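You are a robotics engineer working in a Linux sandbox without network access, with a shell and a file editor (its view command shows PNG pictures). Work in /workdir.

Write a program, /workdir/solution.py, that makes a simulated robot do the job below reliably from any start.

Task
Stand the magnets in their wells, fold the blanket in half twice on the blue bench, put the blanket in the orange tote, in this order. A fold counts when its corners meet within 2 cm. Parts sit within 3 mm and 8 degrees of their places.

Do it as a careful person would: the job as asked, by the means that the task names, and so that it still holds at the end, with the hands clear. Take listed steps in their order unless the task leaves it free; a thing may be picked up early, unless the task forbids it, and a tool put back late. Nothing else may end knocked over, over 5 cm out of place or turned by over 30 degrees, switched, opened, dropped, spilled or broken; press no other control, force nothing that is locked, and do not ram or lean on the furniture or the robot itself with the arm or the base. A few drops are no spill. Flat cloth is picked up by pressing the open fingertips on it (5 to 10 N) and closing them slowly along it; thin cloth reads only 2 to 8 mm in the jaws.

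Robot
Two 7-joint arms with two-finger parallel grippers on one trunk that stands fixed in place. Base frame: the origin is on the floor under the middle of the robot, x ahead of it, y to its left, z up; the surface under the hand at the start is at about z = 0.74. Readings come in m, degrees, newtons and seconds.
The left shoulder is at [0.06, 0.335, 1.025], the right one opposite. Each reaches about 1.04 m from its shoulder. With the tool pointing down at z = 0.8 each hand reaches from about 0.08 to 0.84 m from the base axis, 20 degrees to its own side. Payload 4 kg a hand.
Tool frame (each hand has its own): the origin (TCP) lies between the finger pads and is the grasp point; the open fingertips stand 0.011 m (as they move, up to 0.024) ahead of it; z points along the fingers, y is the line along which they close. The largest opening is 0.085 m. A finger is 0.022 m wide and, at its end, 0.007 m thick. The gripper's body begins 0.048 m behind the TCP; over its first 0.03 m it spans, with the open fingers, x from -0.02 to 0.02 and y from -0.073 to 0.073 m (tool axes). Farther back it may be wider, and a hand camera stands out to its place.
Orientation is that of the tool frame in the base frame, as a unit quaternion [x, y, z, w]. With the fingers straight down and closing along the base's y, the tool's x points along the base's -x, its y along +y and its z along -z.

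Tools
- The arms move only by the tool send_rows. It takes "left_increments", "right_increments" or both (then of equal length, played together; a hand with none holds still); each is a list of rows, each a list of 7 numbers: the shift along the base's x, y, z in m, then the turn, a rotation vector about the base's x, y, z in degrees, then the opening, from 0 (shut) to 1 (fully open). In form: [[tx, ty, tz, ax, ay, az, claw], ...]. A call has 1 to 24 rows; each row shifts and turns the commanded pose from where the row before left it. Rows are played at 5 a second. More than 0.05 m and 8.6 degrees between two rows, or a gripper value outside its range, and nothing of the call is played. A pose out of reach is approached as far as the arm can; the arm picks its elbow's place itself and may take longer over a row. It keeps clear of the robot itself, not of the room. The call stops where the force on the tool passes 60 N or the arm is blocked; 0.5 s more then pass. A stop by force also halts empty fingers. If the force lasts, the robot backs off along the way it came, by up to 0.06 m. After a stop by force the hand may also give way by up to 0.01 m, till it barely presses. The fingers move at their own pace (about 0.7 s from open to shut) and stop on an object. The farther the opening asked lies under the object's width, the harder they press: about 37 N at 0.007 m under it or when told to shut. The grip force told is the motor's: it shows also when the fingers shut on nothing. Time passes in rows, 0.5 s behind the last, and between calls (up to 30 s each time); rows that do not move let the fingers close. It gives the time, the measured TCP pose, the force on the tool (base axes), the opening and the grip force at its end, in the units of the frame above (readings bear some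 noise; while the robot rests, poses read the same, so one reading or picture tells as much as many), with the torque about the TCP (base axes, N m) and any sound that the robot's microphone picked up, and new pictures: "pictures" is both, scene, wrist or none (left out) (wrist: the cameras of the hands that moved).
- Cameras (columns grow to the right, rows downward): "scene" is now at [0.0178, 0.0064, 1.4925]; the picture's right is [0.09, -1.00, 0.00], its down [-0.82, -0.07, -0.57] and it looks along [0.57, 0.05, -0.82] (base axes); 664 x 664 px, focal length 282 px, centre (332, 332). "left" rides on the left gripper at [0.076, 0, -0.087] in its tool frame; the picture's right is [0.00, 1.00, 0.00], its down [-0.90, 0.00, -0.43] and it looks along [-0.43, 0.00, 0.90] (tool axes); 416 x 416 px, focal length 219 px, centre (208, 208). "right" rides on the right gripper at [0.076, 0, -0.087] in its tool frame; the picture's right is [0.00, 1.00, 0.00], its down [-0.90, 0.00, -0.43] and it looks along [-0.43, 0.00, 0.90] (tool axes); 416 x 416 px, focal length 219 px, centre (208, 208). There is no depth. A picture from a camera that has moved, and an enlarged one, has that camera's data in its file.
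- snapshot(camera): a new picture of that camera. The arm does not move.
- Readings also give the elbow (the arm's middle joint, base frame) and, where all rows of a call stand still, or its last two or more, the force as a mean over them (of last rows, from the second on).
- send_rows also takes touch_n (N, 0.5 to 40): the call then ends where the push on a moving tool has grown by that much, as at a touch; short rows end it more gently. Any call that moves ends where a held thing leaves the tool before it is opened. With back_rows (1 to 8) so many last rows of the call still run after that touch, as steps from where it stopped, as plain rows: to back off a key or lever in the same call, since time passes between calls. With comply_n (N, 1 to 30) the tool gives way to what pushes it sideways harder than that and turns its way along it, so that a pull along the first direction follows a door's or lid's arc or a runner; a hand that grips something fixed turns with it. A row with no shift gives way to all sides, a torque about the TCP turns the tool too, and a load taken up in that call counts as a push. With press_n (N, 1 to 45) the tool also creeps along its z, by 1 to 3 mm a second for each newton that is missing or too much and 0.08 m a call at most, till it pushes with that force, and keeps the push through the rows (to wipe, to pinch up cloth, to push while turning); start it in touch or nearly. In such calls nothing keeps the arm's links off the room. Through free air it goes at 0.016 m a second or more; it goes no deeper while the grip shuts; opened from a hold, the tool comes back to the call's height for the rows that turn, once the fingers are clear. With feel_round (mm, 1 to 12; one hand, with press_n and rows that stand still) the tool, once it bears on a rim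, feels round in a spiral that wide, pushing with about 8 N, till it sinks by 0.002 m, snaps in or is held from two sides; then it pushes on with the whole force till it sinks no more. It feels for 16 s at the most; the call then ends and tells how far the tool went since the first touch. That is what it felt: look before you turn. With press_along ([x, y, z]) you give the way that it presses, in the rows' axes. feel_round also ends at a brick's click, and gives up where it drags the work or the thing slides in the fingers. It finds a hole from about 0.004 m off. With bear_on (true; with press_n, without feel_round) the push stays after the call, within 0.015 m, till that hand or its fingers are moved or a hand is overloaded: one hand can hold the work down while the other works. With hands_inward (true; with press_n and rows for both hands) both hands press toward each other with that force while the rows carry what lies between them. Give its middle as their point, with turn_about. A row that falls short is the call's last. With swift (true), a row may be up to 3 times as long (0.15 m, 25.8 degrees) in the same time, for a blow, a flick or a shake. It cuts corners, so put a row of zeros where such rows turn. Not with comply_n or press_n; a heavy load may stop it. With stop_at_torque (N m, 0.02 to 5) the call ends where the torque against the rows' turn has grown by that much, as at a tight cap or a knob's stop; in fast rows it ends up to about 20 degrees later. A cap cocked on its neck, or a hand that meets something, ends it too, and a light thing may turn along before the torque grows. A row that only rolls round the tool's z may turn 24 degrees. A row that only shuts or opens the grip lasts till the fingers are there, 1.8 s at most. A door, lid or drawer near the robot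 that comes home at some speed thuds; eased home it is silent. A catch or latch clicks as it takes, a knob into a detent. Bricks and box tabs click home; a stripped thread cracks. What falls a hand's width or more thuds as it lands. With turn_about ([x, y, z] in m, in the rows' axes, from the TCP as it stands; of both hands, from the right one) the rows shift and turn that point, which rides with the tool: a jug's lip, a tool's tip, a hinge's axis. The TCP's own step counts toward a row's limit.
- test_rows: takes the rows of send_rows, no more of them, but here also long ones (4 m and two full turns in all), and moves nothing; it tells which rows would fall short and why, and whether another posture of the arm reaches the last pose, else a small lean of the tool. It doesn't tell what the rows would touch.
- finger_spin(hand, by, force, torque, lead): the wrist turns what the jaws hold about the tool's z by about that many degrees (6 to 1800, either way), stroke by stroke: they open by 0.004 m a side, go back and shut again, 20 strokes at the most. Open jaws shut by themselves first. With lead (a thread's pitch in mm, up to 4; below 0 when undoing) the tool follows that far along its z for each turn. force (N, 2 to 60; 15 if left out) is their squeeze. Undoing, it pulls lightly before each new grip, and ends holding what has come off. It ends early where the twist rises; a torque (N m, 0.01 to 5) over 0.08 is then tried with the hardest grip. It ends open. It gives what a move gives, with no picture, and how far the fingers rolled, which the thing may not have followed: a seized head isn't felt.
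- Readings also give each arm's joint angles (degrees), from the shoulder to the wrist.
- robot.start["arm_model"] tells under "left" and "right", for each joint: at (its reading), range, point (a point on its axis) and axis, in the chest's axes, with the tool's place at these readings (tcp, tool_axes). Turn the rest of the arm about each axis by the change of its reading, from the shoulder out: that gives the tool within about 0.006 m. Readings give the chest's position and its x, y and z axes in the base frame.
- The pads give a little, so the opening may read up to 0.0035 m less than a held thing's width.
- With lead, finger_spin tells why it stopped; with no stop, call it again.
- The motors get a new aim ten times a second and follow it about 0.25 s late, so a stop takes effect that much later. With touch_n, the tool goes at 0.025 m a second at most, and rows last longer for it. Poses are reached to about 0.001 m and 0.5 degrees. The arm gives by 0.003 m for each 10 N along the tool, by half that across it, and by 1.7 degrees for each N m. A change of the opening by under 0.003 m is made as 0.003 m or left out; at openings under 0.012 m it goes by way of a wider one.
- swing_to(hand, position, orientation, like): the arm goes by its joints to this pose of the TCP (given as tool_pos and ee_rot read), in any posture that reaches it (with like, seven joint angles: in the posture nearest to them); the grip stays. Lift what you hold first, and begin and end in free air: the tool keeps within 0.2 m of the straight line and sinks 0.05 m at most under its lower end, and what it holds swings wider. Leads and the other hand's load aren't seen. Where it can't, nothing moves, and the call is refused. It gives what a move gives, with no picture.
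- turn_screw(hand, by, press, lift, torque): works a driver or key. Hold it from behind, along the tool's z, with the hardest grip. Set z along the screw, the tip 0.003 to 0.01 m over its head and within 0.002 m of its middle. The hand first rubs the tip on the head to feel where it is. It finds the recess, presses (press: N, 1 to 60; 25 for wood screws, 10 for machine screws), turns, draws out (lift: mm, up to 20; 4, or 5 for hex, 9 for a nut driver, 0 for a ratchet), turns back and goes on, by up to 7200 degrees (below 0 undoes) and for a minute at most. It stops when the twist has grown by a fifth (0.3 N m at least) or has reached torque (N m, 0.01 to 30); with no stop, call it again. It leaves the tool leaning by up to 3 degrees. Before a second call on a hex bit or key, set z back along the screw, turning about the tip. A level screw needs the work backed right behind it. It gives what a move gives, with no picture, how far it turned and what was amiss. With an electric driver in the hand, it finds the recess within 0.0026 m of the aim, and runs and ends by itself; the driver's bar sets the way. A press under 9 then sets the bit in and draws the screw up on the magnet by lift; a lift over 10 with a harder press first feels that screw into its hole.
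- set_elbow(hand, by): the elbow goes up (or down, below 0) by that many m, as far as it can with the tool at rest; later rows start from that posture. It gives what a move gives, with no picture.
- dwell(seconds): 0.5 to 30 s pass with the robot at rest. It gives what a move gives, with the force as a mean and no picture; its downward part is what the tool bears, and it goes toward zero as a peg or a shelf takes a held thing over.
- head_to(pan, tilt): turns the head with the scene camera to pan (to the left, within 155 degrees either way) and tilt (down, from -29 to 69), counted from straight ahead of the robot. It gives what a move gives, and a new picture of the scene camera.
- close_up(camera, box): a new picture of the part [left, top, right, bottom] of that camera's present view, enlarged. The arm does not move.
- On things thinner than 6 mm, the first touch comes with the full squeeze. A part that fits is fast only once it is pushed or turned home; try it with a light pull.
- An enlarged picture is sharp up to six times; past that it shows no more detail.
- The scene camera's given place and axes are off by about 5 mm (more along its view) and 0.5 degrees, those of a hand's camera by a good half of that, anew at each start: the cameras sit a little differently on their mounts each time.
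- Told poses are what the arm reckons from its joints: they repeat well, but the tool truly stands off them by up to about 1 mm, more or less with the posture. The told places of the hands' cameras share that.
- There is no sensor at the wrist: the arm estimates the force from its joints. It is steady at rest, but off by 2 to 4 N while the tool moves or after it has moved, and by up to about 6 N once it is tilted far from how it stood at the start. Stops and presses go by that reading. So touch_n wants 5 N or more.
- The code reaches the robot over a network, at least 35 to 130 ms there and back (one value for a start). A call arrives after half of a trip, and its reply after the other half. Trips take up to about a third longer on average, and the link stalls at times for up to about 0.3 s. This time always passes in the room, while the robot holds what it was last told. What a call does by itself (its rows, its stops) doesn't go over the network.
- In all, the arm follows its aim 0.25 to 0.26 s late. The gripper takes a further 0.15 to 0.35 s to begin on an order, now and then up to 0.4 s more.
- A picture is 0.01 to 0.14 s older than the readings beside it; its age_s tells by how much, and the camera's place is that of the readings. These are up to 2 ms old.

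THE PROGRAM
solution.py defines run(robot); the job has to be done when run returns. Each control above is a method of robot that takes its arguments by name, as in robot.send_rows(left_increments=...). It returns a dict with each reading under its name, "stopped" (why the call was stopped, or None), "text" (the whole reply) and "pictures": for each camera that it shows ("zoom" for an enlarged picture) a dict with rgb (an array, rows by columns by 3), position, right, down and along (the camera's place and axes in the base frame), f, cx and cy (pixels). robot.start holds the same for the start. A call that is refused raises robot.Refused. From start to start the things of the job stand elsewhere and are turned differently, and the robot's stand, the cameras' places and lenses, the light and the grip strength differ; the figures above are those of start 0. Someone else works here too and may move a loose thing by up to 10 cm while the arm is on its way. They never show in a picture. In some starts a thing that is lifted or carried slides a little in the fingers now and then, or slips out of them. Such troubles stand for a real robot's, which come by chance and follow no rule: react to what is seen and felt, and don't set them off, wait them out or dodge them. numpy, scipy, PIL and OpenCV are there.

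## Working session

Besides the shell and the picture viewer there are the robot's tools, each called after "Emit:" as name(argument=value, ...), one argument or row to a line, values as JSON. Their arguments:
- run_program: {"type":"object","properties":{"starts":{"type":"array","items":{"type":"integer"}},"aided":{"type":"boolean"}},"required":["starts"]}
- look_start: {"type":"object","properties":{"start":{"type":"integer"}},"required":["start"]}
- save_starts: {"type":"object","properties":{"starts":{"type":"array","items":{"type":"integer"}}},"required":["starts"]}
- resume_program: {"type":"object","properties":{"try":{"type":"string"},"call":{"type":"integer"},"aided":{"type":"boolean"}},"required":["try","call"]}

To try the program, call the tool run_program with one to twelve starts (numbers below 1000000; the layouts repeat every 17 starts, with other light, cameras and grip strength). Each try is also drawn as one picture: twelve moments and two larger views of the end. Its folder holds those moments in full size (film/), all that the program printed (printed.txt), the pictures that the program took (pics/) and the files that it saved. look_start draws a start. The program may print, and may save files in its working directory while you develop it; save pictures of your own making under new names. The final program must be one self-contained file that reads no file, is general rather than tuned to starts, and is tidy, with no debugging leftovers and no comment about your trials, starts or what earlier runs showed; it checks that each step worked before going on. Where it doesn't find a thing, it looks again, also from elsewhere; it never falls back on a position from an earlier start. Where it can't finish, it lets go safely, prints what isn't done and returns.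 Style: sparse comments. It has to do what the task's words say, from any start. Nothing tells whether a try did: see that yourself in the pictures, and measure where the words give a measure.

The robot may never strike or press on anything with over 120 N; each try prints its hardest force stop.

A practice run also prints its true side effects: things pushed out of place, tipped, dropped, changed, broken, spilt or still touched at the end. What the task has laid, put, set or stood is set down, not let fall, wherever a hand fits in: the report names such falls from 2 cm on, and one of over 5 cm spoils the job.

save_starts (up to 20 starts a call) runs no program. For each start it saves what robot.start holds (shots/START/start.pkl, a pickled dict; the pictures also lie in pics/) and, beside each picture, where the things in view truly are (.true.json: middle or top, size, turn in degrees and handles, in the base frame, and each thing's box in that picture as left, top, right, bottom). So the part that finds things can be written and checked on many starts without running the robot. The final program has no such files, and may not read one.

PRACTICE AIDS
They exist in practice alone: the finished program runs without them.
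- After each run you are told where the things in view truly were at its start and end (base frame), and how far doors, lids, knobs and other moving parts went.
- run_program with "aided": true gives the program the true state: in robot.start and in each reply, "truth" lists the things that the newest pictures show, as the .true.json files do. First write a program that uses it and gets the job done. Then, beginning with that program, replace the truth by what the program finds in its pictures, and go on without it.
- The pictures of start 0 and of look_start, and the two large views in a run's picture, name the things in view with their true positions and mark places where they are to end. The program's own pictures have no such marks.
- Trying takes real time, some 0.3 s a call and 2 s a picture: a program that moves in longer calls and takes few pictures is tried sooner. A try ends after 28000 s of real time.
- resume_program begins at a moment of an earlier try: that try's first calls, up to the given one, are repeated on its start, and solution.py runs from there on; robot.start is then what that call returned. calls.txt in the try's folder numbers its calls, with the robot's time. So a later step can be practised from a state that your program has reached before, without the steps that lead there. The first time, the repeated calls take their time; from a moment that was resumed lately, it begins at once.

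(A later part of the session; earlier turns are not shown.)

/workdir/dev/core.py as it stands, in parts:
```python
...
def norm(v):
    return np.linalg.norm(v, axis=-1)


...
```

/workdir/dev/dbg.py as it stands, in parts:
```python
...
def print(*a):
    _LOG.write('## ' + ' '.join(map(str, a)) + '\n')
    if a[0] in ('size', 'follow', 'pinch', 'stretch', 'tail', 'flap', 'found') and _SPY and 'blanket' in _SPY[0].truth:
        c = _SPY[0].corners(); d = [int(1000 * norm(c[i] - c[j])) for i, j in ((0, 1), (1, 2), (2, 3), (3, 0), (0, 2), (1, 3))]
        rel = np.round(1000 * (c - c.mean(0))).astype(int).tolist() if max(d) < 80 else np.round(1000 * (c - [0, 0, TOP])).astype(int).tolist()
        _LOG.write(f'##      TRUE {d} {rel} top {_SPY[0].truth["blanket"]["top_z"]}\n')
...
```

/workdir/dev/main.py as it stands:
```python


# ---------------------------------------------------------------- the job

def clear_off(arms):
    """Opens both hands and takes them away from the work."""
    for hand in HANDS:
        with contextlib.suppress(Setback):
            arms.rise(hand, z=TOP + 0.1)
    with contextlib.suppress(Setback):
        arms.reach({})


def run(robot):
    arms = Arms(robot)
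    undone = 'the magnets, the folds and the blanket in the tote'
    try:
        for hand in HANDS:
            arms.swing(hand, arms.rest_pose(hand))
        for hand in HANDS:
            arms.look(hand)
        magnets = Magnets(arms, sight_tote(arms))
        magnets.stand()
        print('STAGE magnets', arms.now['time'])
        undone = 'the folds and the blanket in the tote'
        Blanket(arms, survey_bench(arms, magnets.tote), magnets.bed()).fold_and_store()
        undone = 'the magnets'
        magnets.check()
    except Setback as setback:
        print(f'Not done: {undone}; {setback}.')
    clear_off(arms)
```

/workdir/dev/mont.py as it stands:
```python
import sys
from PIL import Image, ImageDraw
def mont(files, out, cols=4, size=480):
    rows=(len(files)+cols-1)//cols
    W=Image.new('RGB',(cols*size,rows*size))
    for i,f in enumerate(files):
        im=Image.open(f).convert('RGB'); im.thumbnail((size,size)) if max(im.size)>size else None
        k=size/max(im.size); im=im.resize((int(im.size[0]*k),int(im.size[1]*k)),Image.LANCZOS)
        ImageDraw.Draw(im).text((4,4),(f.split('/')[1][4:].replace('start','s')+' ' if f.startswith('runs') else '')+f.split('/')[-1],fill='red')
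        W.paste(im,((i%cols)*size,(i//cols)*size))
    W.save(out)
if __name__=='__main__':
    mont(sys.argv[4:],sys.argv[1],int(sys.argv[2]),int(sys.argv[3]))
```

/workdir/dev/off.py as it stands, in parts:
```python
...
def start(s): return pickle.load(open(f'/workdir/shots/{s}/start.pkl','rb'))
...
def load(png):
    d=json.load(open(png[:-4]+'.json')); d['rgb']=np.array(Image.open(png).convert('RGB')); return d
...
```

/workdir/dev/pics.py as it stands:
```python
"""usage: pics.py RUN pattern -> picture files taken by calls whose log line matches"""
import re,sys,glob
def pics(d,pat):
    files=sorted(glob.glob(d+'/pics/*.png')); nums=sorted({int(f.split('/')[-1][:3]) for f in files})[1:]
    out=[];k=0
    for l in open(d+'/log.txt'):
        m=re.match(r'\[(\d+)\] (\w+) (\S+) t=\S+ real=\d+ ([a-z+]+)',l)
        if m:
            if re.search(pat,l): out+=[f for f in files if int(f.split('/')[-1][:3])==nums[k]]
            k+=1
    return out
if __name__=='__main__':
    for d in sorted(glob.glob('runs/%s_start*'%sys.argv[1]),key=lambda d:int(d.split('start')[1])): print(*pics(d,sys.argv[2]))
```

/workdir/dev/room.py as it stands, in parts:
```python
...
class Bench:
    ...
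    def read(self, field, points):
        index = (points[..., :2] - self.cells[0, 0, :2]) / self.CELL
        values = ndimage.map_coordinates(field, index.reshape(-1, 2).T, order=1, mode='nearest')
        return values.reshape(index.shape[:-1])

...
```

View /workdir/v/a.png

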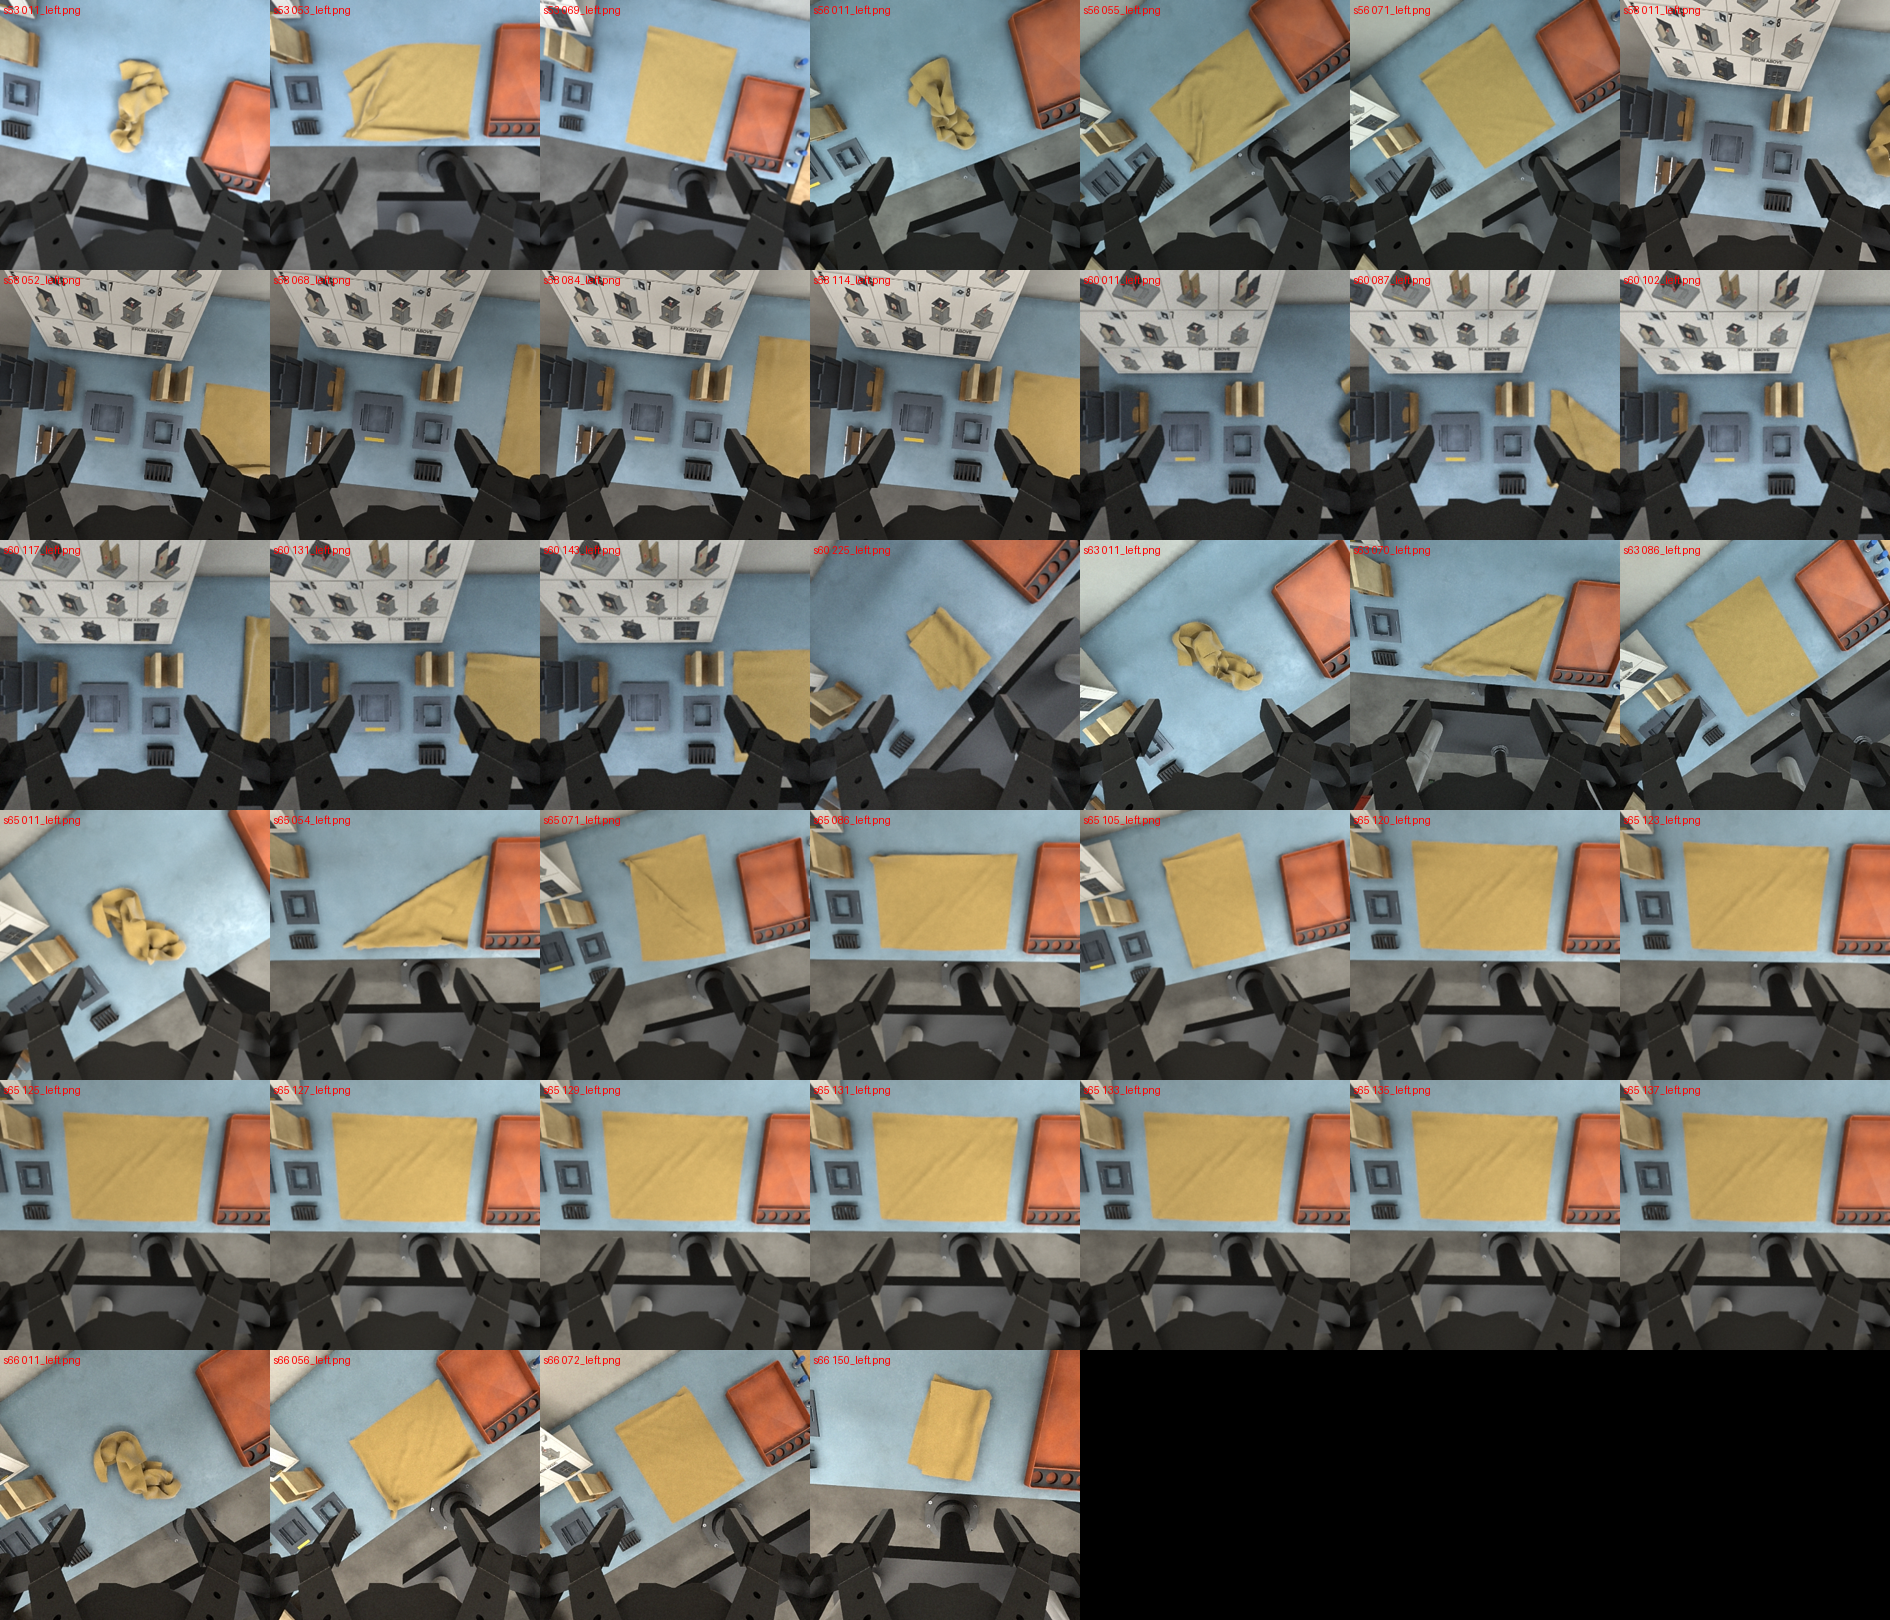

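```bash
cd /workdir && cat > dev/sp.py <<'EOF'
import re,sys,glob,numpy as np
for d in sorted(glob.glob('runs/%s_start*'%sys.argv[1])):
    L=open(d+'/log.txt').read().split('\n')
    cur=None
    for i,l in enumerate(L):
        m=re.match(r'\[(\d+)\] send_rows (\S+) t=(\S+)',l)
        if not m: continue
        P=[np.array(x.split(),float) for x in re.findall(r'[lr] \[([^\]]*)\]',l)]
        c=None
        for k in L[i+1:i+3]:
            if k.startswith('     c '): c=np.array(eval(k[7:k.index(' open')])); break
        if m[2].startswith('lift<take_along<spread'): cur=dict(a=P,c0=c,f=[])
        elif cur and m[2].startswith('follow<take_along<spread'): cur['f'].append((P,c))
        elif cur and m[2].startswith('grip<let_go') and len(cur['f'])>=2:
            e=cur['f'][-1][0]; s=cur['f'][-2][0]
            dr=(e[0]+e[1]-s[0]-s[1])/2; dr[2]=0; n=np.linalg.norm(dr); dr/=n
            mid=(e[0]+e[1])/2
            ce=cur['f'][-1][1]
            sz=next((k for k in L[i:i+30] if k.startswith('## size')),'')
            sz=re.sub(r'\.\d+','',sz[8:70]); sz=' '.join(sz.split())[:26]
            def rel(c): 
                if c is None: return None
                r=c-mid; a=r@dr; o=np.argsort(-a)
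                return [(int(a[j]*1000),int(c[j,2]*1000-740)) for j in o[:2]]
            print(d[-2:],m[3],'span %.3f'%np.linalg.norm(e[0]-e[1]),'dir %4d'%np.degrees(np.arctan2(dr[1],dr[0])),'len %.2f z0 %.2f'%(n,s[0][2]-.74),'end',rel(ce),'open',rel(c),sz)
            cur=None
EOF
python3 dev/sp.py 06[5-8]
```

```text
t1 175.6 span 0.254 dir    0 len 0.30 z0 0.03 end [(11, 38), (-10, 37)] open [(48, 1), (23, 2)] [-11 -10] [ -4 -15] [1 1 0
t1 218.0 span 0.293 dir  179 len 0.02 z0 0.08 end [(11, 40), (11, 17)] open [(46, 9), (24, 1)] [-8 -7] [-5 -3] [0 1 0 1
t1 258.9 span 0.409 dir    0 len 0.07 z0 0.03 end [(21, 13), (17, 39)] open [(53, 6), (33, 1)] [-7 -9] [-25 3] [1 1 4 1.
t1 289.9 span 0.409 dir  179 len 0.37 z0 0.33 end [(10, 17), (5, 16)] open [(10, 1), (-10, 2)] 
12 186.1 span 0.413 dir    0 len 0.08 z0 0.03 end [(17, 29), (1, 42)] open [(56, 3), (27, 11)] [-24 -6] [ -3 -18 ] [1 0 3
12 224.8 span 0.415 dir -179 len 0.37 z0 0.33 end [(13, 24), (5, 16)] open [(-8, 1), (-9, 1)] [-7 -4 ] [-38 -37] [1 1 1 
12 259.1 span 0.417 dir  179 len 0.37 z0 0.33 end [(-1, 41), (-20, 1)] open [(5, 23), (-21, 1)] 
13 287.5 span 0.267 dir    0 len 0.30 z0 0.03 end [(20, 33), (5, 32)] open [(47, 2), (45, 1)] [ -8 -10] [ 6 -30] [0 2 1
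14 211.2 span 0.315 dir    0 len 0.32 z0 0.03 end [(30, 1), (19, 29)] open [(58, 3), (32, 8)] 
14 250.6 span 0.295 dir    0 len 0.32 z0 0.03 end [(17, 25), (11, 12)] open [(54, 3), (24, 5)] [ -0 -43] [-10 -6] [4 1 0
15 142.8 span 0.259 dir    0 len 0.30 z0 0.03 end [(11, 35), (-10, 50)] open [(51, 1), (36, 1)] [-13 -5] [ -2 -15] [3 1 1
t2 146.3 span 0.263 dir    0 len 0.30 z0 0.03 end [(-3, 42), (-10, 1)] open [(37, 8), (-10, 1)] [ -0 -13] [-2 -8] [7 1 1 3
t2 274.3 span 0.243 dir  149 len 0.02 z0 0.46 end [(-36, 460), (-52, -60)] open [(-224, 1), (-235, 1)] 
t4 167.1 span 0.288 dir -136 len 0.02 z0 0.08 end [(19, 39), (17, 20)] open [(35, 1), (13, 1)] [-46 -46] [-6 -4] [0 2 0 1
t4 214.9 span 0.286 dir   38 len 0.02 z0 0.08 end [(24, 26), (10, 21)] open [(49, 10), (16, 1)] [-26 -46] [-4 -5] [3 0 0 1
t4 252.9 span 0.296 dir -135 len 0.02 z0 0.08 end [(21, 27), (8, 21)] open [(24, 2), (9, 1)] [-31 -34] [-3 -4] [0 0 0 1
t5 180.8 span 0.252 dir    0 len 0.30 z0 0.03 end [(11, 30), (9, 45)] open [(37, 3), (7, 1)] [ -1 -16] [ 3 -27] [6 1 1
t5 219.2 span 0.296 dir -178 len 0.02 z0 0.07 end [(10, 19), (3, 15)] open [(13, 1), (6, 1)] [-29 -42] [-9 1] [1 4 1 0.
t5 262.3 span 0.389 dir  179 len 0.37 z0 0.33 end [(17, 26), (9, 15)] open [(31, 1), (10, 1)] [-1 -9] [ 6 -36] [1 2 1 7.
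t9 181.0 span 0.235 dir    6 len 0.01 z0 0.07 end [(18, 21), (14, 27)] open [(52, 1), (47, 3)] [ -3 -26] [ -0 -77] [11 1 
t9 219.5 span 0.295 dir -179 len 0.02 z0 0.08 end [(17, 22), (6, 23)] open [(52, 1), (21, 3)] [-39 -21] [-0 -4 ] [0 2 1 
t9 258.7 span 0.293 dir    0 len 0.02 z0 0.08 end [(15, 23), (11, 21)] open [(6, 1), (4, 1)] [-39 -37] [-2 -1] [2 0 0 0
39 408.6 span 0.262 dir    0 len 0.30 z0 0.03 end [(24, 22), (-13, 31)] open [(25, 18), (21, 1)] [-14 4] [ 1 -17] [1 1 0
43 400.2 span 0.243 dir  177 len 0.01 z0 0.07 end [(17, 16), (8, 16)] open [(35, 2), (20, 1)] [-36 -45] [-42 -59] [0 2 3
43 435.7 span 0.258 dir    0 len 0.02 z0 0.08 end [(7, 20), (0, 44)] open [(38, 1), (31, 3)] [-6 -4 ] [-58 -43 ] [1 0 4
43 469.1 span 0.415 dir -179 len 0.37 z0 0.33 end [(17, 30), (13, 19)] open [(62, 4), (56, 4)] [-6 -0] [-1 -4] [0 0 1 1
46 492.0 span 0.264 dir  -14 len 0.02 z0 0.08 end [(14, 25), (1, 22)] open [(56, 1), (13, 3)] [ 1 -18] [-4 -9] [2 1 1 1.
48 434.7 span 0.299 dir    0 len 0.30 z0 0.03 end [(18, 23), (16, 20)] open [(53, 1), (49, 1)] [-6 -4] [-7 -7 ] [1 1 1 1
51 235.7 span 0.234 dir    0 len 0.30 z0 0.03 end [(-2, 34), (-7, 47)] open [(37, 1), (0, 20)] 
51 489.9 span 0.259 dir    0 len 0.30 z0 0.03 end [(16, 32), (-15, 50)] open [(38, 20), (30, 1)] [-29 0] [ -8 -58] [2 2 2
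52 455.0 span 0.411 dir    0 len 0.08 z0 0.03 end [(18, 44), (0, 17)] open [(21, 2), (-11, 2)] [-12 -6] [-39 -36] [1 1 3
52 499.8 span 0.261 dir  -16 len 0.02 z0 0.08 end [(20, 16), (-3, 34)] open [(60, 1), (58, 1)] [-6 -5] [-41 -38] [2 0 1 1
53 145.1 span 0.264 dir    0 len 0.30 z0 0.03 end [(20, 35), (16, 25)] open [(54, 1), (37, 1)] [-4 -6 ] [-5 -5] [1 1 0 0
56 165.5 span 0.263 dir    0 len 0.30 z0 0.03 end [(18, 43), (15, 24)] open [(52, 1), (49, 1)] [ 4 -17] [-6 -3] [3 1 0 1.
58 147.0 span 0.251 dir    0 len 0.30 z0 0.03 end [(9, 39), (-6, 60)] open [(29, 1), (25, 6)] [-16 -9] [ -0 -25] [1 2 1
58 183.3 span 0.300 dir  178 len 0.02 z0 0.08 end [(19, 28), (11, 23)] open [(15, 1), (-5, 1)] [-39 -35] [-12 0] [0 0 0
58 216.4 span 0.384 dir  179 len 0.37 z0 0.33 end [(18, 12), (-8, 1)] open [(32, 1), (-1, 1)] [-6 -7] [-39 -16] [0 1 9 1
58 262.9 span 0.409 dir    0 len 0.08 z0 0.03 end [(23, 42), (18, 47)] open [(56, 3), (53, 15)] [-6 -9] [-8 -0] [0 1 2 1
60 217.4 span 0.254 dir    5 len 0.01 z0 0.07 end [(3, 35), (-18, 20)] open [(63, 1), (-15, 8)] [-3 -8] [-66 -53] [0 1 1 0
60 254.6 span 0.236 dir  179 len 0.02 z0 0.08 end [(17, 24), (14, 21)] open [(48, 3), (26, 2)] [ 9 -42] [-79 -50 ] [1 7 1
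60 289.9 span 0.421 dir    0 len 0.08 z0 0.03 end [(0, 53), (-28, 13)] open [(3, 10), (-29, 9)] [-6 -4] [-59 -51] [1 1 1 1
60 326.9 span 0.413 dir  179 len 0.37 z0 0.33 end [(12, 21), (6, 28)] open [(59, 2), (53, 1)] [-2 0] [ 0 -1] [0 1 1 1
63 189.8 span 0.259 dir    0 len 0.30 z0 0.03 end [(6, 39), (-2, 40)] open [(43, 9), (16, 1)] [-12 -0] [ -1 -15] [1 1 1
65 148.3 span 0.261 dir    0 len 0.30 z0 0.03 end [(4, 19), (-9, 35)] open [(37, 1), (28, 1)] [-53 4] [ 4 -56 ] [2 2 2
65 184.0 span 0.415 dir    0 len 0.08 z0 0.03 end [(13, 19), (6, 6)] open [(17, 1), (-13, 1)] [-12 -6] [-34 -36] [1 0 0
65 229.3 span 0.268 dir    0 len 0.30 z0 0.03 end [(19, 9), (16, 19)] open [(53, 1), (18, 1)] [-23 0] [-32 -27] [2 1 1
65 267.1 span 0.415 dir    0 len 0.07 z0 0.03 end [(24, 18), (12, 35)] open [(60, 1), (47, 1)] [-7 -8] [-7 -1] [1 0 1 2
66 143.7 span 0.265 dir    0 len 0.30 z0 0.03 end [(34, 8), (11, 18)] open [(54, 1), (53, 1)] [ 4 -22] [-5 -6 ] [4 1 0 0
```

```bash
cd /workdir && cut -c1-330 runs/068_start62/log.txt | head -12; cat runs/068_start62/printed.txt | head; cat runs/068_start62/calls.txt | head -5 | cut -c1-400; cat dev/t30.py; cat dev/dbg.py
```

```text
[1] swing_to swing t=8.0 real=8  | l [0.5581 0.291  1.0594] F[0.0, 0.3, 0.4] gap 0.0853 g0.0 q[ 5  8  1 97 -1 50  2]
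     c [[0.582, 0.277, 0.741], [0.662, 0.19, 0.741], [0.798, 0.24, 0.741], [0.706, 0.167, 0.742]] open 0.23 top 0.807
## Traceback (most recent call last):
  File "solution.py", line 349, in call
    reply = getattr(self.robot, name)(**arguments)
  File "solution.py", line 1701, in f
    r = getattr(s.r, name)(**k); s.n += 1; s.note(r); s.t = r.get('time') or s.t
           ~~~~~~~~~~~~^^
1 8.0 s swing_to
2 8.2 s snapshot

_run = run
def run(robot):
    robot = Spy(robot); robot.cap = KKK
    try:
        _run(robot)
    except Exception:
        print(_tb.format_exc())
        robot.cap = 1e9
        robot.snapshot(camera='scene')


import time as _time, traceback as _tb, builtins as _bi, json as _json
np.set_printoptions(precision=4, suppress=True, linewidth=220, legacy='1.25')
_LOG = open('log.txt', 'w', buffering=1)
def print(*a):
    _LOG.write('## ' + ' '.join(map(str, a)) + '\n')
    if a[0] in ('size', 'follow', 'pinch', 'stretch', 'tail', 'flap', 'found') and _SPY and 'blanket' in _SPY[0].truth:
        c = _SPY[0].corners(); d = [int(1000 * norm(c[i] - c[j])) for i, j in ((0, 1), (1, 2), (2, 3), (3, 0), (0, 2), (1, 3))]
        rel = np.round(1000 * (c - c.mean(0))).astype(int).tolist() if max(d) < 80 else np.round(1000 * (c - [0, 0, TOP])).astype(int).tolist()
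        _LOG.write(f'##      TRUE {d} {rel} top {_SPY[0].truth["blanket"]["top_z"]}\n')
_SPY = []

class Spy:
    def __init__(s, robot):
        _SPY.append(s); s.r = robot; s.start = robot.start; s.Refused = robot.Refused; s.n = 0; s.truth = {}; s.note(robot.start); s.t0 = _time.time(); s.last = None; s.cap = 1e9; s.t = 0
    def note(s, r):
        for t in r.get('truth') or []: s.truth[t['name']] = t
    def corners(s): return np.array(s.truth['blanket']['own_corners'])
    def __getattr__(s, name):
        def f(**k):
            if s.t > s.cap: raise TimeoutError('cap')
            r = getattr(s.r, name)(**k); s.n += 1; s.note(r); s.t = r.get('time') or s.t
            who = '<'.join(x.name for x in _tb.extract_stack()[::-1] if x.name not in ('f', 'call', 'play', 'glide', 'go', '<module>', 'run', '_run_code', '_run_module_as_main', '_run_module_code', 'run_path', '<listcomp>', '<dictcomp>'))
            who = '<'.join(who.split('<')[:5])
            line = f'[{s.n}] {name} {who} t={r.get("time")} real={_time.time()-s.t0:.0f} {"+".join(r.get("pictures") or {})}'
            if 'time' in r:
                for h in HANDS:
                    if h + '_increments' in k or k.get('hand') == h:
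                        tip = np.array(r[h + '_tool_pos']) + Rotation.from_quat(r[h + '_ee_rot']).apply([0, 0, TIP])
                        line += f' | {h[0]} {tip} F{r[h+"_ft_force"]} gap {r[h+"_finger_gap"]} g{r[h+"_grasp_force"]} q{np.round(r[h+"_joint angles"]).astype(int)}'
            _LOG.write(line + '\n')
            for l in r['text'].split('\n'):
                if not l.startswith(('left_', 'right_', 'time', 'chest', 'head pan', 'left joints', 'right joints', 'taken', 'stops so far')): _LOG.write('     > ' + l[:200] + '\n')
            if 'blanket' in s.truth and s.truth['blanket']['own_corners'] != s.last:
                s.last = s.truth['blanket']['own_corners']
                _LOG.write(f'     c {s.last} open {s.truth["blanket"]["lies_open"]} top {s.truth["blanket"]["top_z"]}\n')
            return r
        return f
```

```bash
cd /workdir && grep -E '^##' runs/068_start55/log.txt | grep -vE 'TRUE|shift' | cut -c4-150 | sed -E 's/array\(//g; s/np.float64//g; s/([0-9]\.[0-9]{3})[0-9]+/\1/g; s/  +/ /g' | tr '\n' ';' | cut -c1-2500; echo; python3 - <<'EOF'
import pickle,numpy as np
for s in range(17):
    st=pickle.load(open(f'shots/{s}/start.pkl','rb'))
    print(s,st['left_tool_pos'],st['right_tool_pos'],np.round(st['left_joint angles']).astype(int),np.round(st['right_joint angles']).astype(int))
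EOF
```

```text
tote [ 0.326 -0.626 0.74 ] -44.775 0.344 0.227 True;rough [(17.3, 'left', 46.257), (116.3, 'right', -43.742)];found 0.0 (0.175, 0.291);pinch [(0.012, 8.4)];lifted [(0.002, 24.0)];tail (0.053, 0.006) -31.306 True 0.365 [-0.048 40. 0. ];pinch [(0.011, 7.6)];lifted [(0.002, 9.6)];stretch 0.557;follow [0.002, 0.002];follow [0.002, 0.002];flap [([0.262, 0.226]), True, 0.496), ([ 0.132, -0.112]), True, 0.223), ([0.282, 0.249]), False, 0.518), ([ 0.133, -0.113]);pinch [(0.01, 7.8)];lifted [(0.002, 6.7)];stretch 0.272;short [8.5, 12.8, 1290.9];SETBACK the arms would meet 102.4;tail (0.028, 0.031) 33.198 False 0.0 [64.455 10. 0. ];pinch [(0.010, 8.5)];lifted [(0.002, 24.0)];stretch 0.497;follow [0.002, 0.002];follow [0.002, 0.002];flap [([0.132, 0.055]), True, 0.333), ([ 0.074, -0.07 ]), True, 0.274), ([0.252, 0.193]), True, 0.435), ([ 0.074, -0.07 ]),;pinch [(0.011, 7.8)];lifted [(0.002, 3.3)];stretch 0.367;follow [0.001, 0.002];follow [0.001, 0.002];STAGE rough 185.8;found 0.0 (0.310, 0.387);pinch [(0.013, 7.0)];lifted [(0.004, 23.7)];tail (0.142, 0.067) -31.770 True 76.009 [-0.512 40. 0. ];tail (0.091, 0.081) -27.949 False 68.489 [ 3.308 40. 0. ];tail (0.053, 0.091) -32.194 False 28.979 [-0.937 40. 0. ];tail (0.083, 0.096) -32.502 False 53.109 [-1.245 40. 0. ];SETBACK could not pinch the trailing end 283.5;tail (0.132, 0.081) -25.834 False 134.223 [ 5.422 40. 0. ];tail (0.077, 0.097) -30.927 False 58.981 [ 0.330 40. 0. ];tail (0.079, 0.097) -29.900 False 66.095 [ 1.357 40. 0. ];tail (0.076, 0.100) -31.147 False 59.859 [ 0.110 40. 0. ];SETBACK could not pinch the trailing end 356.5;tail (0.139, 0.099) -29.258 False 146.447 [ 1.998 40. 0. ];tail (0.068, 0.111) -35.496 False 44.476 [-4.238 40. 0. ];tail (0.066, 0.105) -17.013 False 106.946 [-105.755 40. 0. ];tail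 (0.083, 0.102) -20.491 False 128.391 [-109.233 40. 0. ];SETBACK could not pinch the trailing end 428.8;tail (0.124, 0.093) -20.070 False 122.085 [-108.813 40. 0. ];tail (0.069, 0.091) -20.712 False 100.938 [-109.454 40. 0. ];tail (0.088, 0.096) -21.349 False 122.844 [-110.092 40. 0. ];tail (0.050, 0.047) -6.710 True 2.912 [-95.453 40. 0. ];SETBACK could not pinch the trailing end 502.4;tail (0.101, 0.022) -4.350 True 0.521 [-93.092 40. 0. ];Traceback (most recent call last):;

0 [0.427, 0.1702, 1.0618] [0.4878, -0.3063, 1.0291] [ -4  16 -37  88  10  79 147] [-38  31 -67  87  29  80 150]
1 [0.376, -0.019, 0.977] [0.5163, -0.4467, 0.9771] [ 43  26  -7  87   3  68 129] [  17   31   50   88  -24   72 -143]
2 [0.4958, 0.2212, 1.0208] [0.4972, -0.2203, 0.9883] [-26  37 -71  84  35  83 135] [-21  33 -56  88  28  74 141]
3 [0.5252, 0.1398, 1.0094] [0.4538, -0.2992, 1.0623] [  6  31 -28  75  15  77 146] [-46  35 -86  88  35  89 140]
4 [0.3745, -0.0321, 1.0355] [0.0618, -0.6763, 1.0526] [ 53  24   7  78  -3  78 134] [-85   6   6  99  -1  75 -89]
5 [0.3758, -0.0165, 0.9786] [0.5565, -0.4658, 0.9934] [ 43  25  -7  87   3  68 129] [  13   36   51   77  -28   80 -142]
6 [0.5206, 0.1567, 0.9804] [0.484, -0.2474, 1.0049] [ -7  36 -49  81  28  75 137] [-30  34 -69  90  32  78 139]
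7 [0.3758, -0.0215, 1.0353] [0.4678, -0.5499, 1.0238] [ 46  23  -4  79   2  78 131] [  -6   24   35   84  -14   77 -139]
8 [0.5094, 0.1875, 1.0162] [0.4669, -0.2778, 1.0136] [ -5  28 -36  81  16  76 148] [-40  40 -83  92  40  84 134]
9 [0.3752, -0.0237, 1.0153] [0.4466, -0.6151, 1.0524] [ 46  24  -4  82   2  74 131] [ -20   25   27   76  -11   82 -134]
10 [0.5136, 0.1778, 1.0355] [0.4701, -0.2727, 1.0644] [-15  36 -62  76  32  85 135] [-38  33 -79  85  33  88 140]
11 [0.5361, 0.0885, 0.9788] [0.4677, -0.2786, 1.0256] [ 12  36 -28  72  17  76 141] [-40  38 -83  91  38  85 135]
12 [0.542, -0.0382, 1.078] [0.4668, -0.4763, 1.0563] [ 35  46  -9  32   7 102 140] [  15   21   50   85  -16   81 -144]
13 [0.448, 0.1033, 1.0732] [0.5402, -0.3189, 0.9889] [ 13  21 -26  77   9  83 141] [-33  40 -63  82  35  80 149]
14 [0.5418, 0.0354, 1.0762] [0.5447, -0.3997, 1.0043] [ 24  38 -17  48  10  95 143] [  28   37   65   81  -33   83 -143]
15 [0.456, 0.059, 1.0099] [0.5132, -0.3592, 1.011] [ 20  27 -22  80  10  75 137] [  30   27   52   88  -22   76 -156]
16 [0.3755, 0.0029, 0.989] [0.5074, -0.5556, 0.996] [ 51  22   8  89  -3  69 137] [  -7   30   33   79  -16   75 -139]
```

```bash
cd /workdir && grep -iE 'refus' runs/068_start62/log.txt | cut -c1-400; grep -ihE 'refused:' runs/0*/log.txt | cut -c1-220 | sort | uniq -c | sort -rn | head; for r in 067 066 065; do grep -lE 'STAGE magnets' runs/${r}_*/log.txt; done 2>/dev/null | head -20 | tr '\n' ' '; diff <(sed -n '/^def run/,$p' runs/068_start53/solution.py | head -30) <(sed -n '/^def run/,$p' dev/main.py)
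```

```text
Refused: it found no way there; nothing moved
    raise Setback(f'{name} was refused: {refusal}') from refusal
<run_path>.Setback: swing_to was refused: it found no way there; nothing moved
      4 Refused: it found no way there; nothing moved
      4 <run_path>.Setback: swing_to was refused: it found no way there; nothing moved
      4     raise Setback(f'{name} was refused: {refusal}') from refusal
      1 ## SETBACK swing_to was refused: it found no way there; nothing moved 98.7 call<swing<level<hold_diagonal<hold_short_edge<run
      1 ## SETBACK swing_to was refused: it found no way there; nothing moved 57.5 call<swing<level<hold_diagonal<hold_short_edge<run
      1 ## SETBACK swing_to was refused: it found no way there; nothing moved 250.1 call<swing<level<hold_diagonal<hold_short_edge<run
      1 ## SETBACK swing_to was refused: it found no way there; nothing moved 239.5 call<swing<level<hold_diagonal<hold_short_edge<run
      1 ## SETBACK swing_to was refused: it found no way there; nothing moved 234.8 call<swing<lowest_end<catch_lowest<hold_diagonal<hold_short_edge<run
      1 ## SETBACK swing_to was refused: it found no way there; nothing moved 167.1 call<swing<lowest_end<catch_lowest<hold_diagonal<hold_short_edge<run
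runs/067_start34/log.txt runs/067_start39/log.txt runs/067_start43/log.txt runs/067_start46/log.txt runs/067_start48/log.txt 19,30d18
< 
< 
< import time as _time, traceback as _tb, builtins as _bi, json as _json
< np.set_printoptions(precision=4, suppress=True, linewidth=220, legacy='1.25')
< _LOG = open('log.txt', 'w', buffering=1)
< def print(*a):
<     _LOG.write('## ' + ' '.join(map(str, a)) + '\n')
<     if a[0] in ('size', 'follow', 'pinch', 'stretch', 'tail', 'flap', 'found') and _SPY and 'blanket' in _SPY[0].truth:
<         c = _SPY[0].corners(); d = [int(1000 * norm(c[i] - c[j])) for i, j in ((0, 1), (1, 2), (2, 3), (3, 0), (0, 2), (1, 3))]
<         rel = np.round(1000 * (c - c.mean(0))).astype(int).tolist() if max(d) < 80 else np.round(1000 * (c - [0, 0, TOP])).astype(int).tolist()
<         _LOG.write(f'##      TRUE {d} {rel} top {_SPY[0].truth["blanket"]["top_z"]}\n')
< _SPY = []
```

```bash
cd /workdir && for d in runs/067_start*; do echo "== $d"; grep -E '^##' $d/log.txt | grep -E 'survey|setback|height|STAGE mag|Not done|upright|Error' | cut -c4-70 | sed -E 's/([0-9]\.[0-9]{3})[0-9]+/\1/g; s/  +/ /g; s/height ([-0-9.]+) .*/h\1/; s/survey ([0-9]) \[.*/s\1/' | tr '\n' ';' | cut -c1-500; echo; done; python3 dev/mont.py v/a.png 3 600 runs/067_start38/pics/008_right.png $(python3 dev/pics.py 067 'survey_tote' | grep start38 | tr ' ' '\n' | grep right | tail -2)
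```

```text
== runs/067_start34
s0;h0.000;s1;height -9.995e-05 [ 0.000 -0. 0.000];s2;h-0.000;s3;h0.002;s4;height -9.918e-05 [-0.000 -0.000 0.000];s5;STAGE magnets 150.0;

== runs/067_start36
s0;h0.000;s0;Not done: the magnets, the folds and the blanket in the tote; not e;

== runs/067_start37
s0;Not done: the magnets, the folds and the blanket in the tote; not e;

== runs/067_start38
s0;Not done: the magnets, the folds and the blanket in the tote; not e;

== runs/067_start39
s0;h0.000;s1;height -5.898e-07 [ 0.000 -0.000 0. ];s2;height -1.339e-05 [-0.000 -0.000 0. ];s3;h-0.000;s3;setback a magnet covers the last well;s3;height 9.175e-05 [-0.000 0.000 -0.000];s2;setback a magnet or a well is not where it was seen;s2;h-0.000;s3;setback a magnet covers the last well;s3;h-0.000;s4;h-0.000;s5;STAGE magnets 279.2;

== runs/067_start40
s0;Not done: the magnets, the folds and the blanket in the tote; not e;

== runs/067_start41
s0;setback a hand did not get to its place;s0;height -7.465e-05 [-0.000 -0.000 0.000];s1;h-0.000;s1;upright 0.185 [ 0.496 -0.661 0.751 ] [ 0.866 -0.4;setback a hand did not get to its place;s1;h0.000;s1;h0.000;s0;setback a magnet or a well is not where it was seen;s0;h0.000;s0;height -9.985e-05 [ 0.000 -0.000 0.000];s1;upright 0.184 [ 0.338 -0.616 0.751 ] [ 0.750 -0.66;setback missed the magnet;s0;height -1.108e-06 [0.000 0.000 0. ];s1;setback a magnet covers the last well;s1;height -9.863e-05 [

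== runs/067_start43
s0;height 8.453e-05 [-0.000 -0.000 -0.000];s0;height 1.681e-05 [-0. -0.000 -0. ];s1;height -7.821e-08 [-0.000 0.000 0. ];s2;h-0.000;s2;h0.009;h0.009;h-0.000;s3;h-0.000;s4;STAGE magnets 189.2;

== runs/067_start45
s0;Not done: the magnets, the folds and the blanket in the tote; not e;

== runs/067_start46
s0;h0.000;s0;setback a magnet covers the last well;s0;upright 0.395 [ 0.436 -0.241 0.755 ] [-0.994 0.10;s0;setback a hand did not get to its place;s0;setback a magnet covers the last well;s0;setback a magnet covers the last well;s0;setback a magnet covers the last well;s0;h-0.000;s1;STAGE magnets 233.4;

== runs/067_start48
s0;setback a hand did not get to its place;s0;upright 0.389 [ 0.572 -0.265 0.755 ] [0.046 0.998;s0;height 4.319e-07 [ 0. 0.000 -0. ];s1;h0.0;s2;height -9.985e-05 [-0.000 -0.000 0.000];s3;h0.000;s4;setback a hand did not get to its place;s4;upright 0.375 [ 0.454 -0.417 0.751 ] [ 0.042 -0.9;s4;height 4.799e-07 [-0.000 -0.000 -0. ];s5;STAGE magnets 303.0;

== runs/067_start49
s0;height -1.920e-07 [-0.000 0.000 0. ];s1;h-0.000;s1;setback a magnet covers the last well;s1;h-0.000;s2;h0.000;s1;setback a magnet or a well is not where it was seen;s0;setback a magnet covers the last well;s0;h-0.000;Not done: the magnets, the folds and the blanket in the tote; got n;
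```

View /workdir/v/a.png

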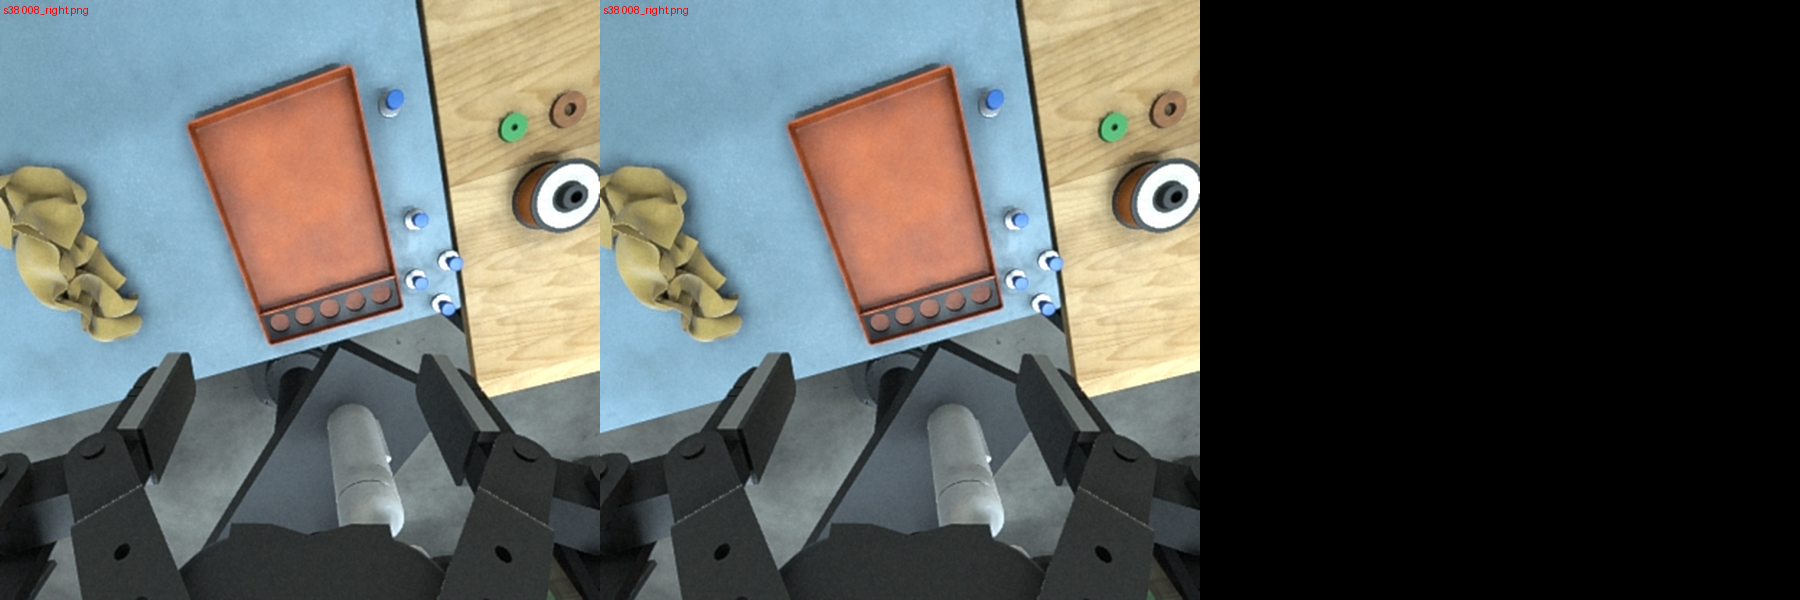

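```bash
cd /workdir && for s in 41 46 48; do echo "== $s"; grep -B7 'did not get to its place' runs/067_start$s/log.txt | grep -v '^     c' | sed -E 's/real=[0-9]+//; s/send_rows //; s/  +/ /g' | cut -c1-260 | head -32; done
```

```text
== 41
## knob [ 0.4503 -0.6295 0.769 ] 0.011089700287674836 0.9365746298205799 well [ 0.3746 -0.3769 0.751 ]
[11] grasp<move<stand t=30.5 | r [ 0.4476 -0.6279 0.7867] F[0.6, -1.5, 0.0] gap 0.036 g0.1 q[-33 50 7 76 -4 69 10]
[12] grasp<move<stand t=32.3 | r [ 0.4479 -0.6277 0.7581] F[1.1, -0.6, -0.7] gap 0.036 g0.1 q[-33 52 7 78 -4 64 10]
[13] grip<grasp<move<stand t=33.5 | r [ 0.448 -0.6276 0.7582] F[0.9, -0.6, -0.8] gap 0.0216 g24.9 q[-33 52 7 78 -4 65 10]
## miss [-0.0002 -0.0004 0.0002] 0.0216
[14] carry<bring<insert<move<stand t=35.2 | r [ 0.4349 -0.5842 0.806 ] F[-0.6, -2.1, 0.2] gap 0.0 g18.6 q[-29 44 6 85 -2 66 10]
 > stopped in row 5 (right hand): the held thing left the tool; the commanded pose is now the measured one
## setback a hand did not get to its place
--
## upright 0.18521851560674168 [ 0.4962 -0.661 0.751 ] [ 0.8666 -0.499 0. ] [ 0.4997 -0.663 0.744 -29.9338 0. 0. ] [ 0.565 -0.4223 0.748 45.1459 0. 0. ]
[45] grasp<set_upright<move<stand t=101.1 | r [ 0.4997 -0.6629 0.7713] F[0.9, -0.5, 0.3] gap 0.0396 g0.2 q[-34 48 5 83 -5 50 11]
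[46] grasp<set_upright<move<stand t=102.9 | r [ 0.4997 -0.6627 0.7442] F[1.7, -1.2, 2.1] gap 0.0396 g0.1 q[-34 50 5 84 -5 46 11]
[47] grip<grasp<set_upright<move<stand t=104.0 | r [ 0.4998 -0.6627 0.7445] F[1.8, -1.0, 2.3] gap 0.0216 g24.6 q[-34 50 5 84 -5 46 11]
## miss [-0.0001 -0.0004 -0.0005] 0.0216
[48] carry<bring<set_upright<move<stand t=105.6 | r [ 0.5126 -0.6121 0.7903] F[0.1, -1.6, 0.9] gap 0.0 g20.6 q[-31 44 2 86 -1 50 19]
 > stopped in row 6 (right hand): the held thing left the tool; the commanded pose is now the measured one
## setback a hand did not get to its place
== 46
## knob [ 0.5207 -0.2156 0.773 ] 0.010856119517480577 0.9931805745688762 well [ 0.3744 -0.2615 0.751 ]
[58] grasp<move<stand t=135.1 | r [ 0.5178 -0.2168 0.7898] F[-0.2, -0.4, 0.0] gap 0.0309 g0.1 q[ 6 49 -14 80 11 67 -8]
[59] grasp<move<stand t=136.8 | r [ 0.5186 -0.2167 0.7626] F[-0.5, -0.5, -1.2] gap 0.0309 g0.0 q[ 7 51 -13 81 11 64 -8]
[60] grip<grasp<move<stand t=138.0 | r [ 0.5183 -0.2167 0.7624] F[-0.9, 0.1, -1.9] gap 0.0219 g23.6 q[ 6 52 -14 81 11 64 -8]
## miss [-0.0003 0.0003 -0.0001] 0.0219
[61] carry<bring<insert<move<stand t=139.5 | r [ 0.4786 -0.2288 0.8056] F[1.7, 0.5, 0.4] gap 0.0 g19.5 q[ 5 43 -14 90 9 63 -10]
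 > stopped in row 5 (right hand): the held thing left the tool; the commanded pose is now the measured one
## setback a hand did not get to its place
== 48
## knob [ 0.6096 -0.3805 0.769 ] 0.011028259708855365 1.0 well [ 0.4742 -0.1272 0.751 ]
[12] grasp<move<stand t=33.9 | r [ 0.609 -0.3802 0.7854] F[1.3, -1.0, 0.5] gap 0.0365 g0.1 q[-5 46 0 82 0 51 5]
[13] grasp<move<stand t=35.8 | r [ 0.6099 -0.3812 0.7585] F[0.1, -1.0, 0.4] gap 0.0365 g0.1 q[-5 49 0 83 0 48 5]
[14] grip<grasp<move<stand t=37.2 | r [ 0.6098 -0.3813 0.7585] F[0.1, -1.0, 0.7] gap 0.0218 g23.8 q[-5 49 0 83 0 48 5]
## miss [-0.0002 0.0007 -0.0005] 0.0218
[15] carry<bring<insert<move<stand t=39.1 | r [ 0.5562 -0.2816 0.8055] F[-0.4, -1.2, 0.1] gap 0.0 g18.1 q[ 6 39 1 93 0 48 -6]
 > stopped in row 7 (right hand): the held thing left the tool; the commanded pose is now the measured one
## setback a hand did not get to its place
--
## knob [ 0.4459 -0.3987 0.769 ] 0.010992377789474752 0.9948608648548222 well [ 0.474 -0.2602 0.751 ]
[95] grasp<move<stand t=209.0 | r [ 0.4457 -0.3983 0.7854] F[0.3, -0.3, -0.1] gap 0.0358 g0.0 q[-15 35 -6 110 5 41 -9]
[96] grasp<move<stand t=210.8 | r [ 0.4446 -0.3981 0.7582] F[0.0, -0.5, -1.2] gap 0.0358 g0.0 q[-14 38 -6 111 5 36 -10]
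[97] grip<grasp<move<stand t=212.1 | r [ 0.4448 -0.3981 0.7584] F[-0.1, -0.4, -1.0] gap 0.0218 g23.4 q[-14 38 -6 111 5 36 -10]
## miss [ 0.0002 -0.0003 -0.0003] 0.0218
[98] carry<bring<insert<move<stand t=214.0 | r [ 0.4626 -0.31 0.8052] F[-0.4, -1.9, -0.8] gap 0.0 g18.0 q[ -4 33 -9 107 6 45 -14]
 > stopped in row 7 (right hand): the held thing left the tool; the commanded pose is now the measured one
## setback a hand did not get to its place
```

```bash
cd /workdir && cat dev/off.py; ls dev | tr '\n' ' '
```

```text
import sys, json, time, pickle, glob
exec(''.join(open(f'/workdir/dev/{f}.py').read() for f in ('core','room','magnets','cloth')))
from PIL import Image
np.set_printoptions(precision=4,suppress=True,linewidth=200,legacy='1.25')
def start(s): return pickle.load(open(f'/workdir/shots/{s}/start.pkl','rb'))
def truth(s,cam='scene'):
    d=json.load(open(f'/workdir/shots/{s}/pics/000_{cam}.true.json')); return d if isinstance(d,list) else d['things']
def load(png):
    d=json.load(open(png[:-4]+'.json')); d['rgb']=np.array(Image.open(png).convert('RGB')); return d
def balanced(p): return View(p, View(p).white_balance())
def tool_of(p, hand='right'):
    S=start(0); q=S['pictures'][hand]; R0=Rotation.from_quat(S[hand+'_ee_rot']).as_matrix()
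    A0=np.array([q['right'],q['down'],q['along']]); A=np.array([p['right'],p['down'],p['along']])
    R=A.T@A0@R0; off=R0.T@(np.array(q['position'])-S[hand+'_tool_pos'])
    return np.array(p['position'])-R@off, Rotation.from_matrix(R)
def calibrated(run, hand='right'):
    fs=sorted(glob.glob(f'{run}/pics/*_{hand}.png'))[1:]
    gain=View(load(fs[0])).white_balance(); sh=[]
    for f in fs:
        p=load(f); x=View(p).mount_error(*tool_of(p,hand),0.0852)
        if x is not None: sh.append(x)
    return fs,gain,np.array(sh)
base0.py base1.py bench_truth.py chk3.py chk5.py chk6.py chk_plan.py chk_plan2.py cloth.py cloth_old.py cloth_v10.py cloth_v11.py cloth_v12.py cloth_v13.py cloth_v2.py cloth_v3.py cloth_v4.py cloth_v5.py cloth_v6.py cloth_v7.py cloth_v8.py cloth_v9.py core.py core_v2.py core_v3.py core_v4.py core_v5.py core_v6.py dbg.py e1.py e2.py e3.py e4.py e5.py e6.py f1.py f2.py hang.py lg.sh magnets.py main.py mont.py odd.py off.py pics.py resume.py room.py room_v1.py s2.sh skew.py sp.py sub.py sum.sh t1.py t10.py t11.py t12.py t13.py t14.py t15.py t16.py t17.py t18.py t19.py t2.py t20.py t21.py t22.py t23.py t24.py t25.py t26.py t27.py t28.py t29.py t3.py t30.py t31.py t32.py t33.py t4.py t5.py t6.py t7.py t8.py t9.py 
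```

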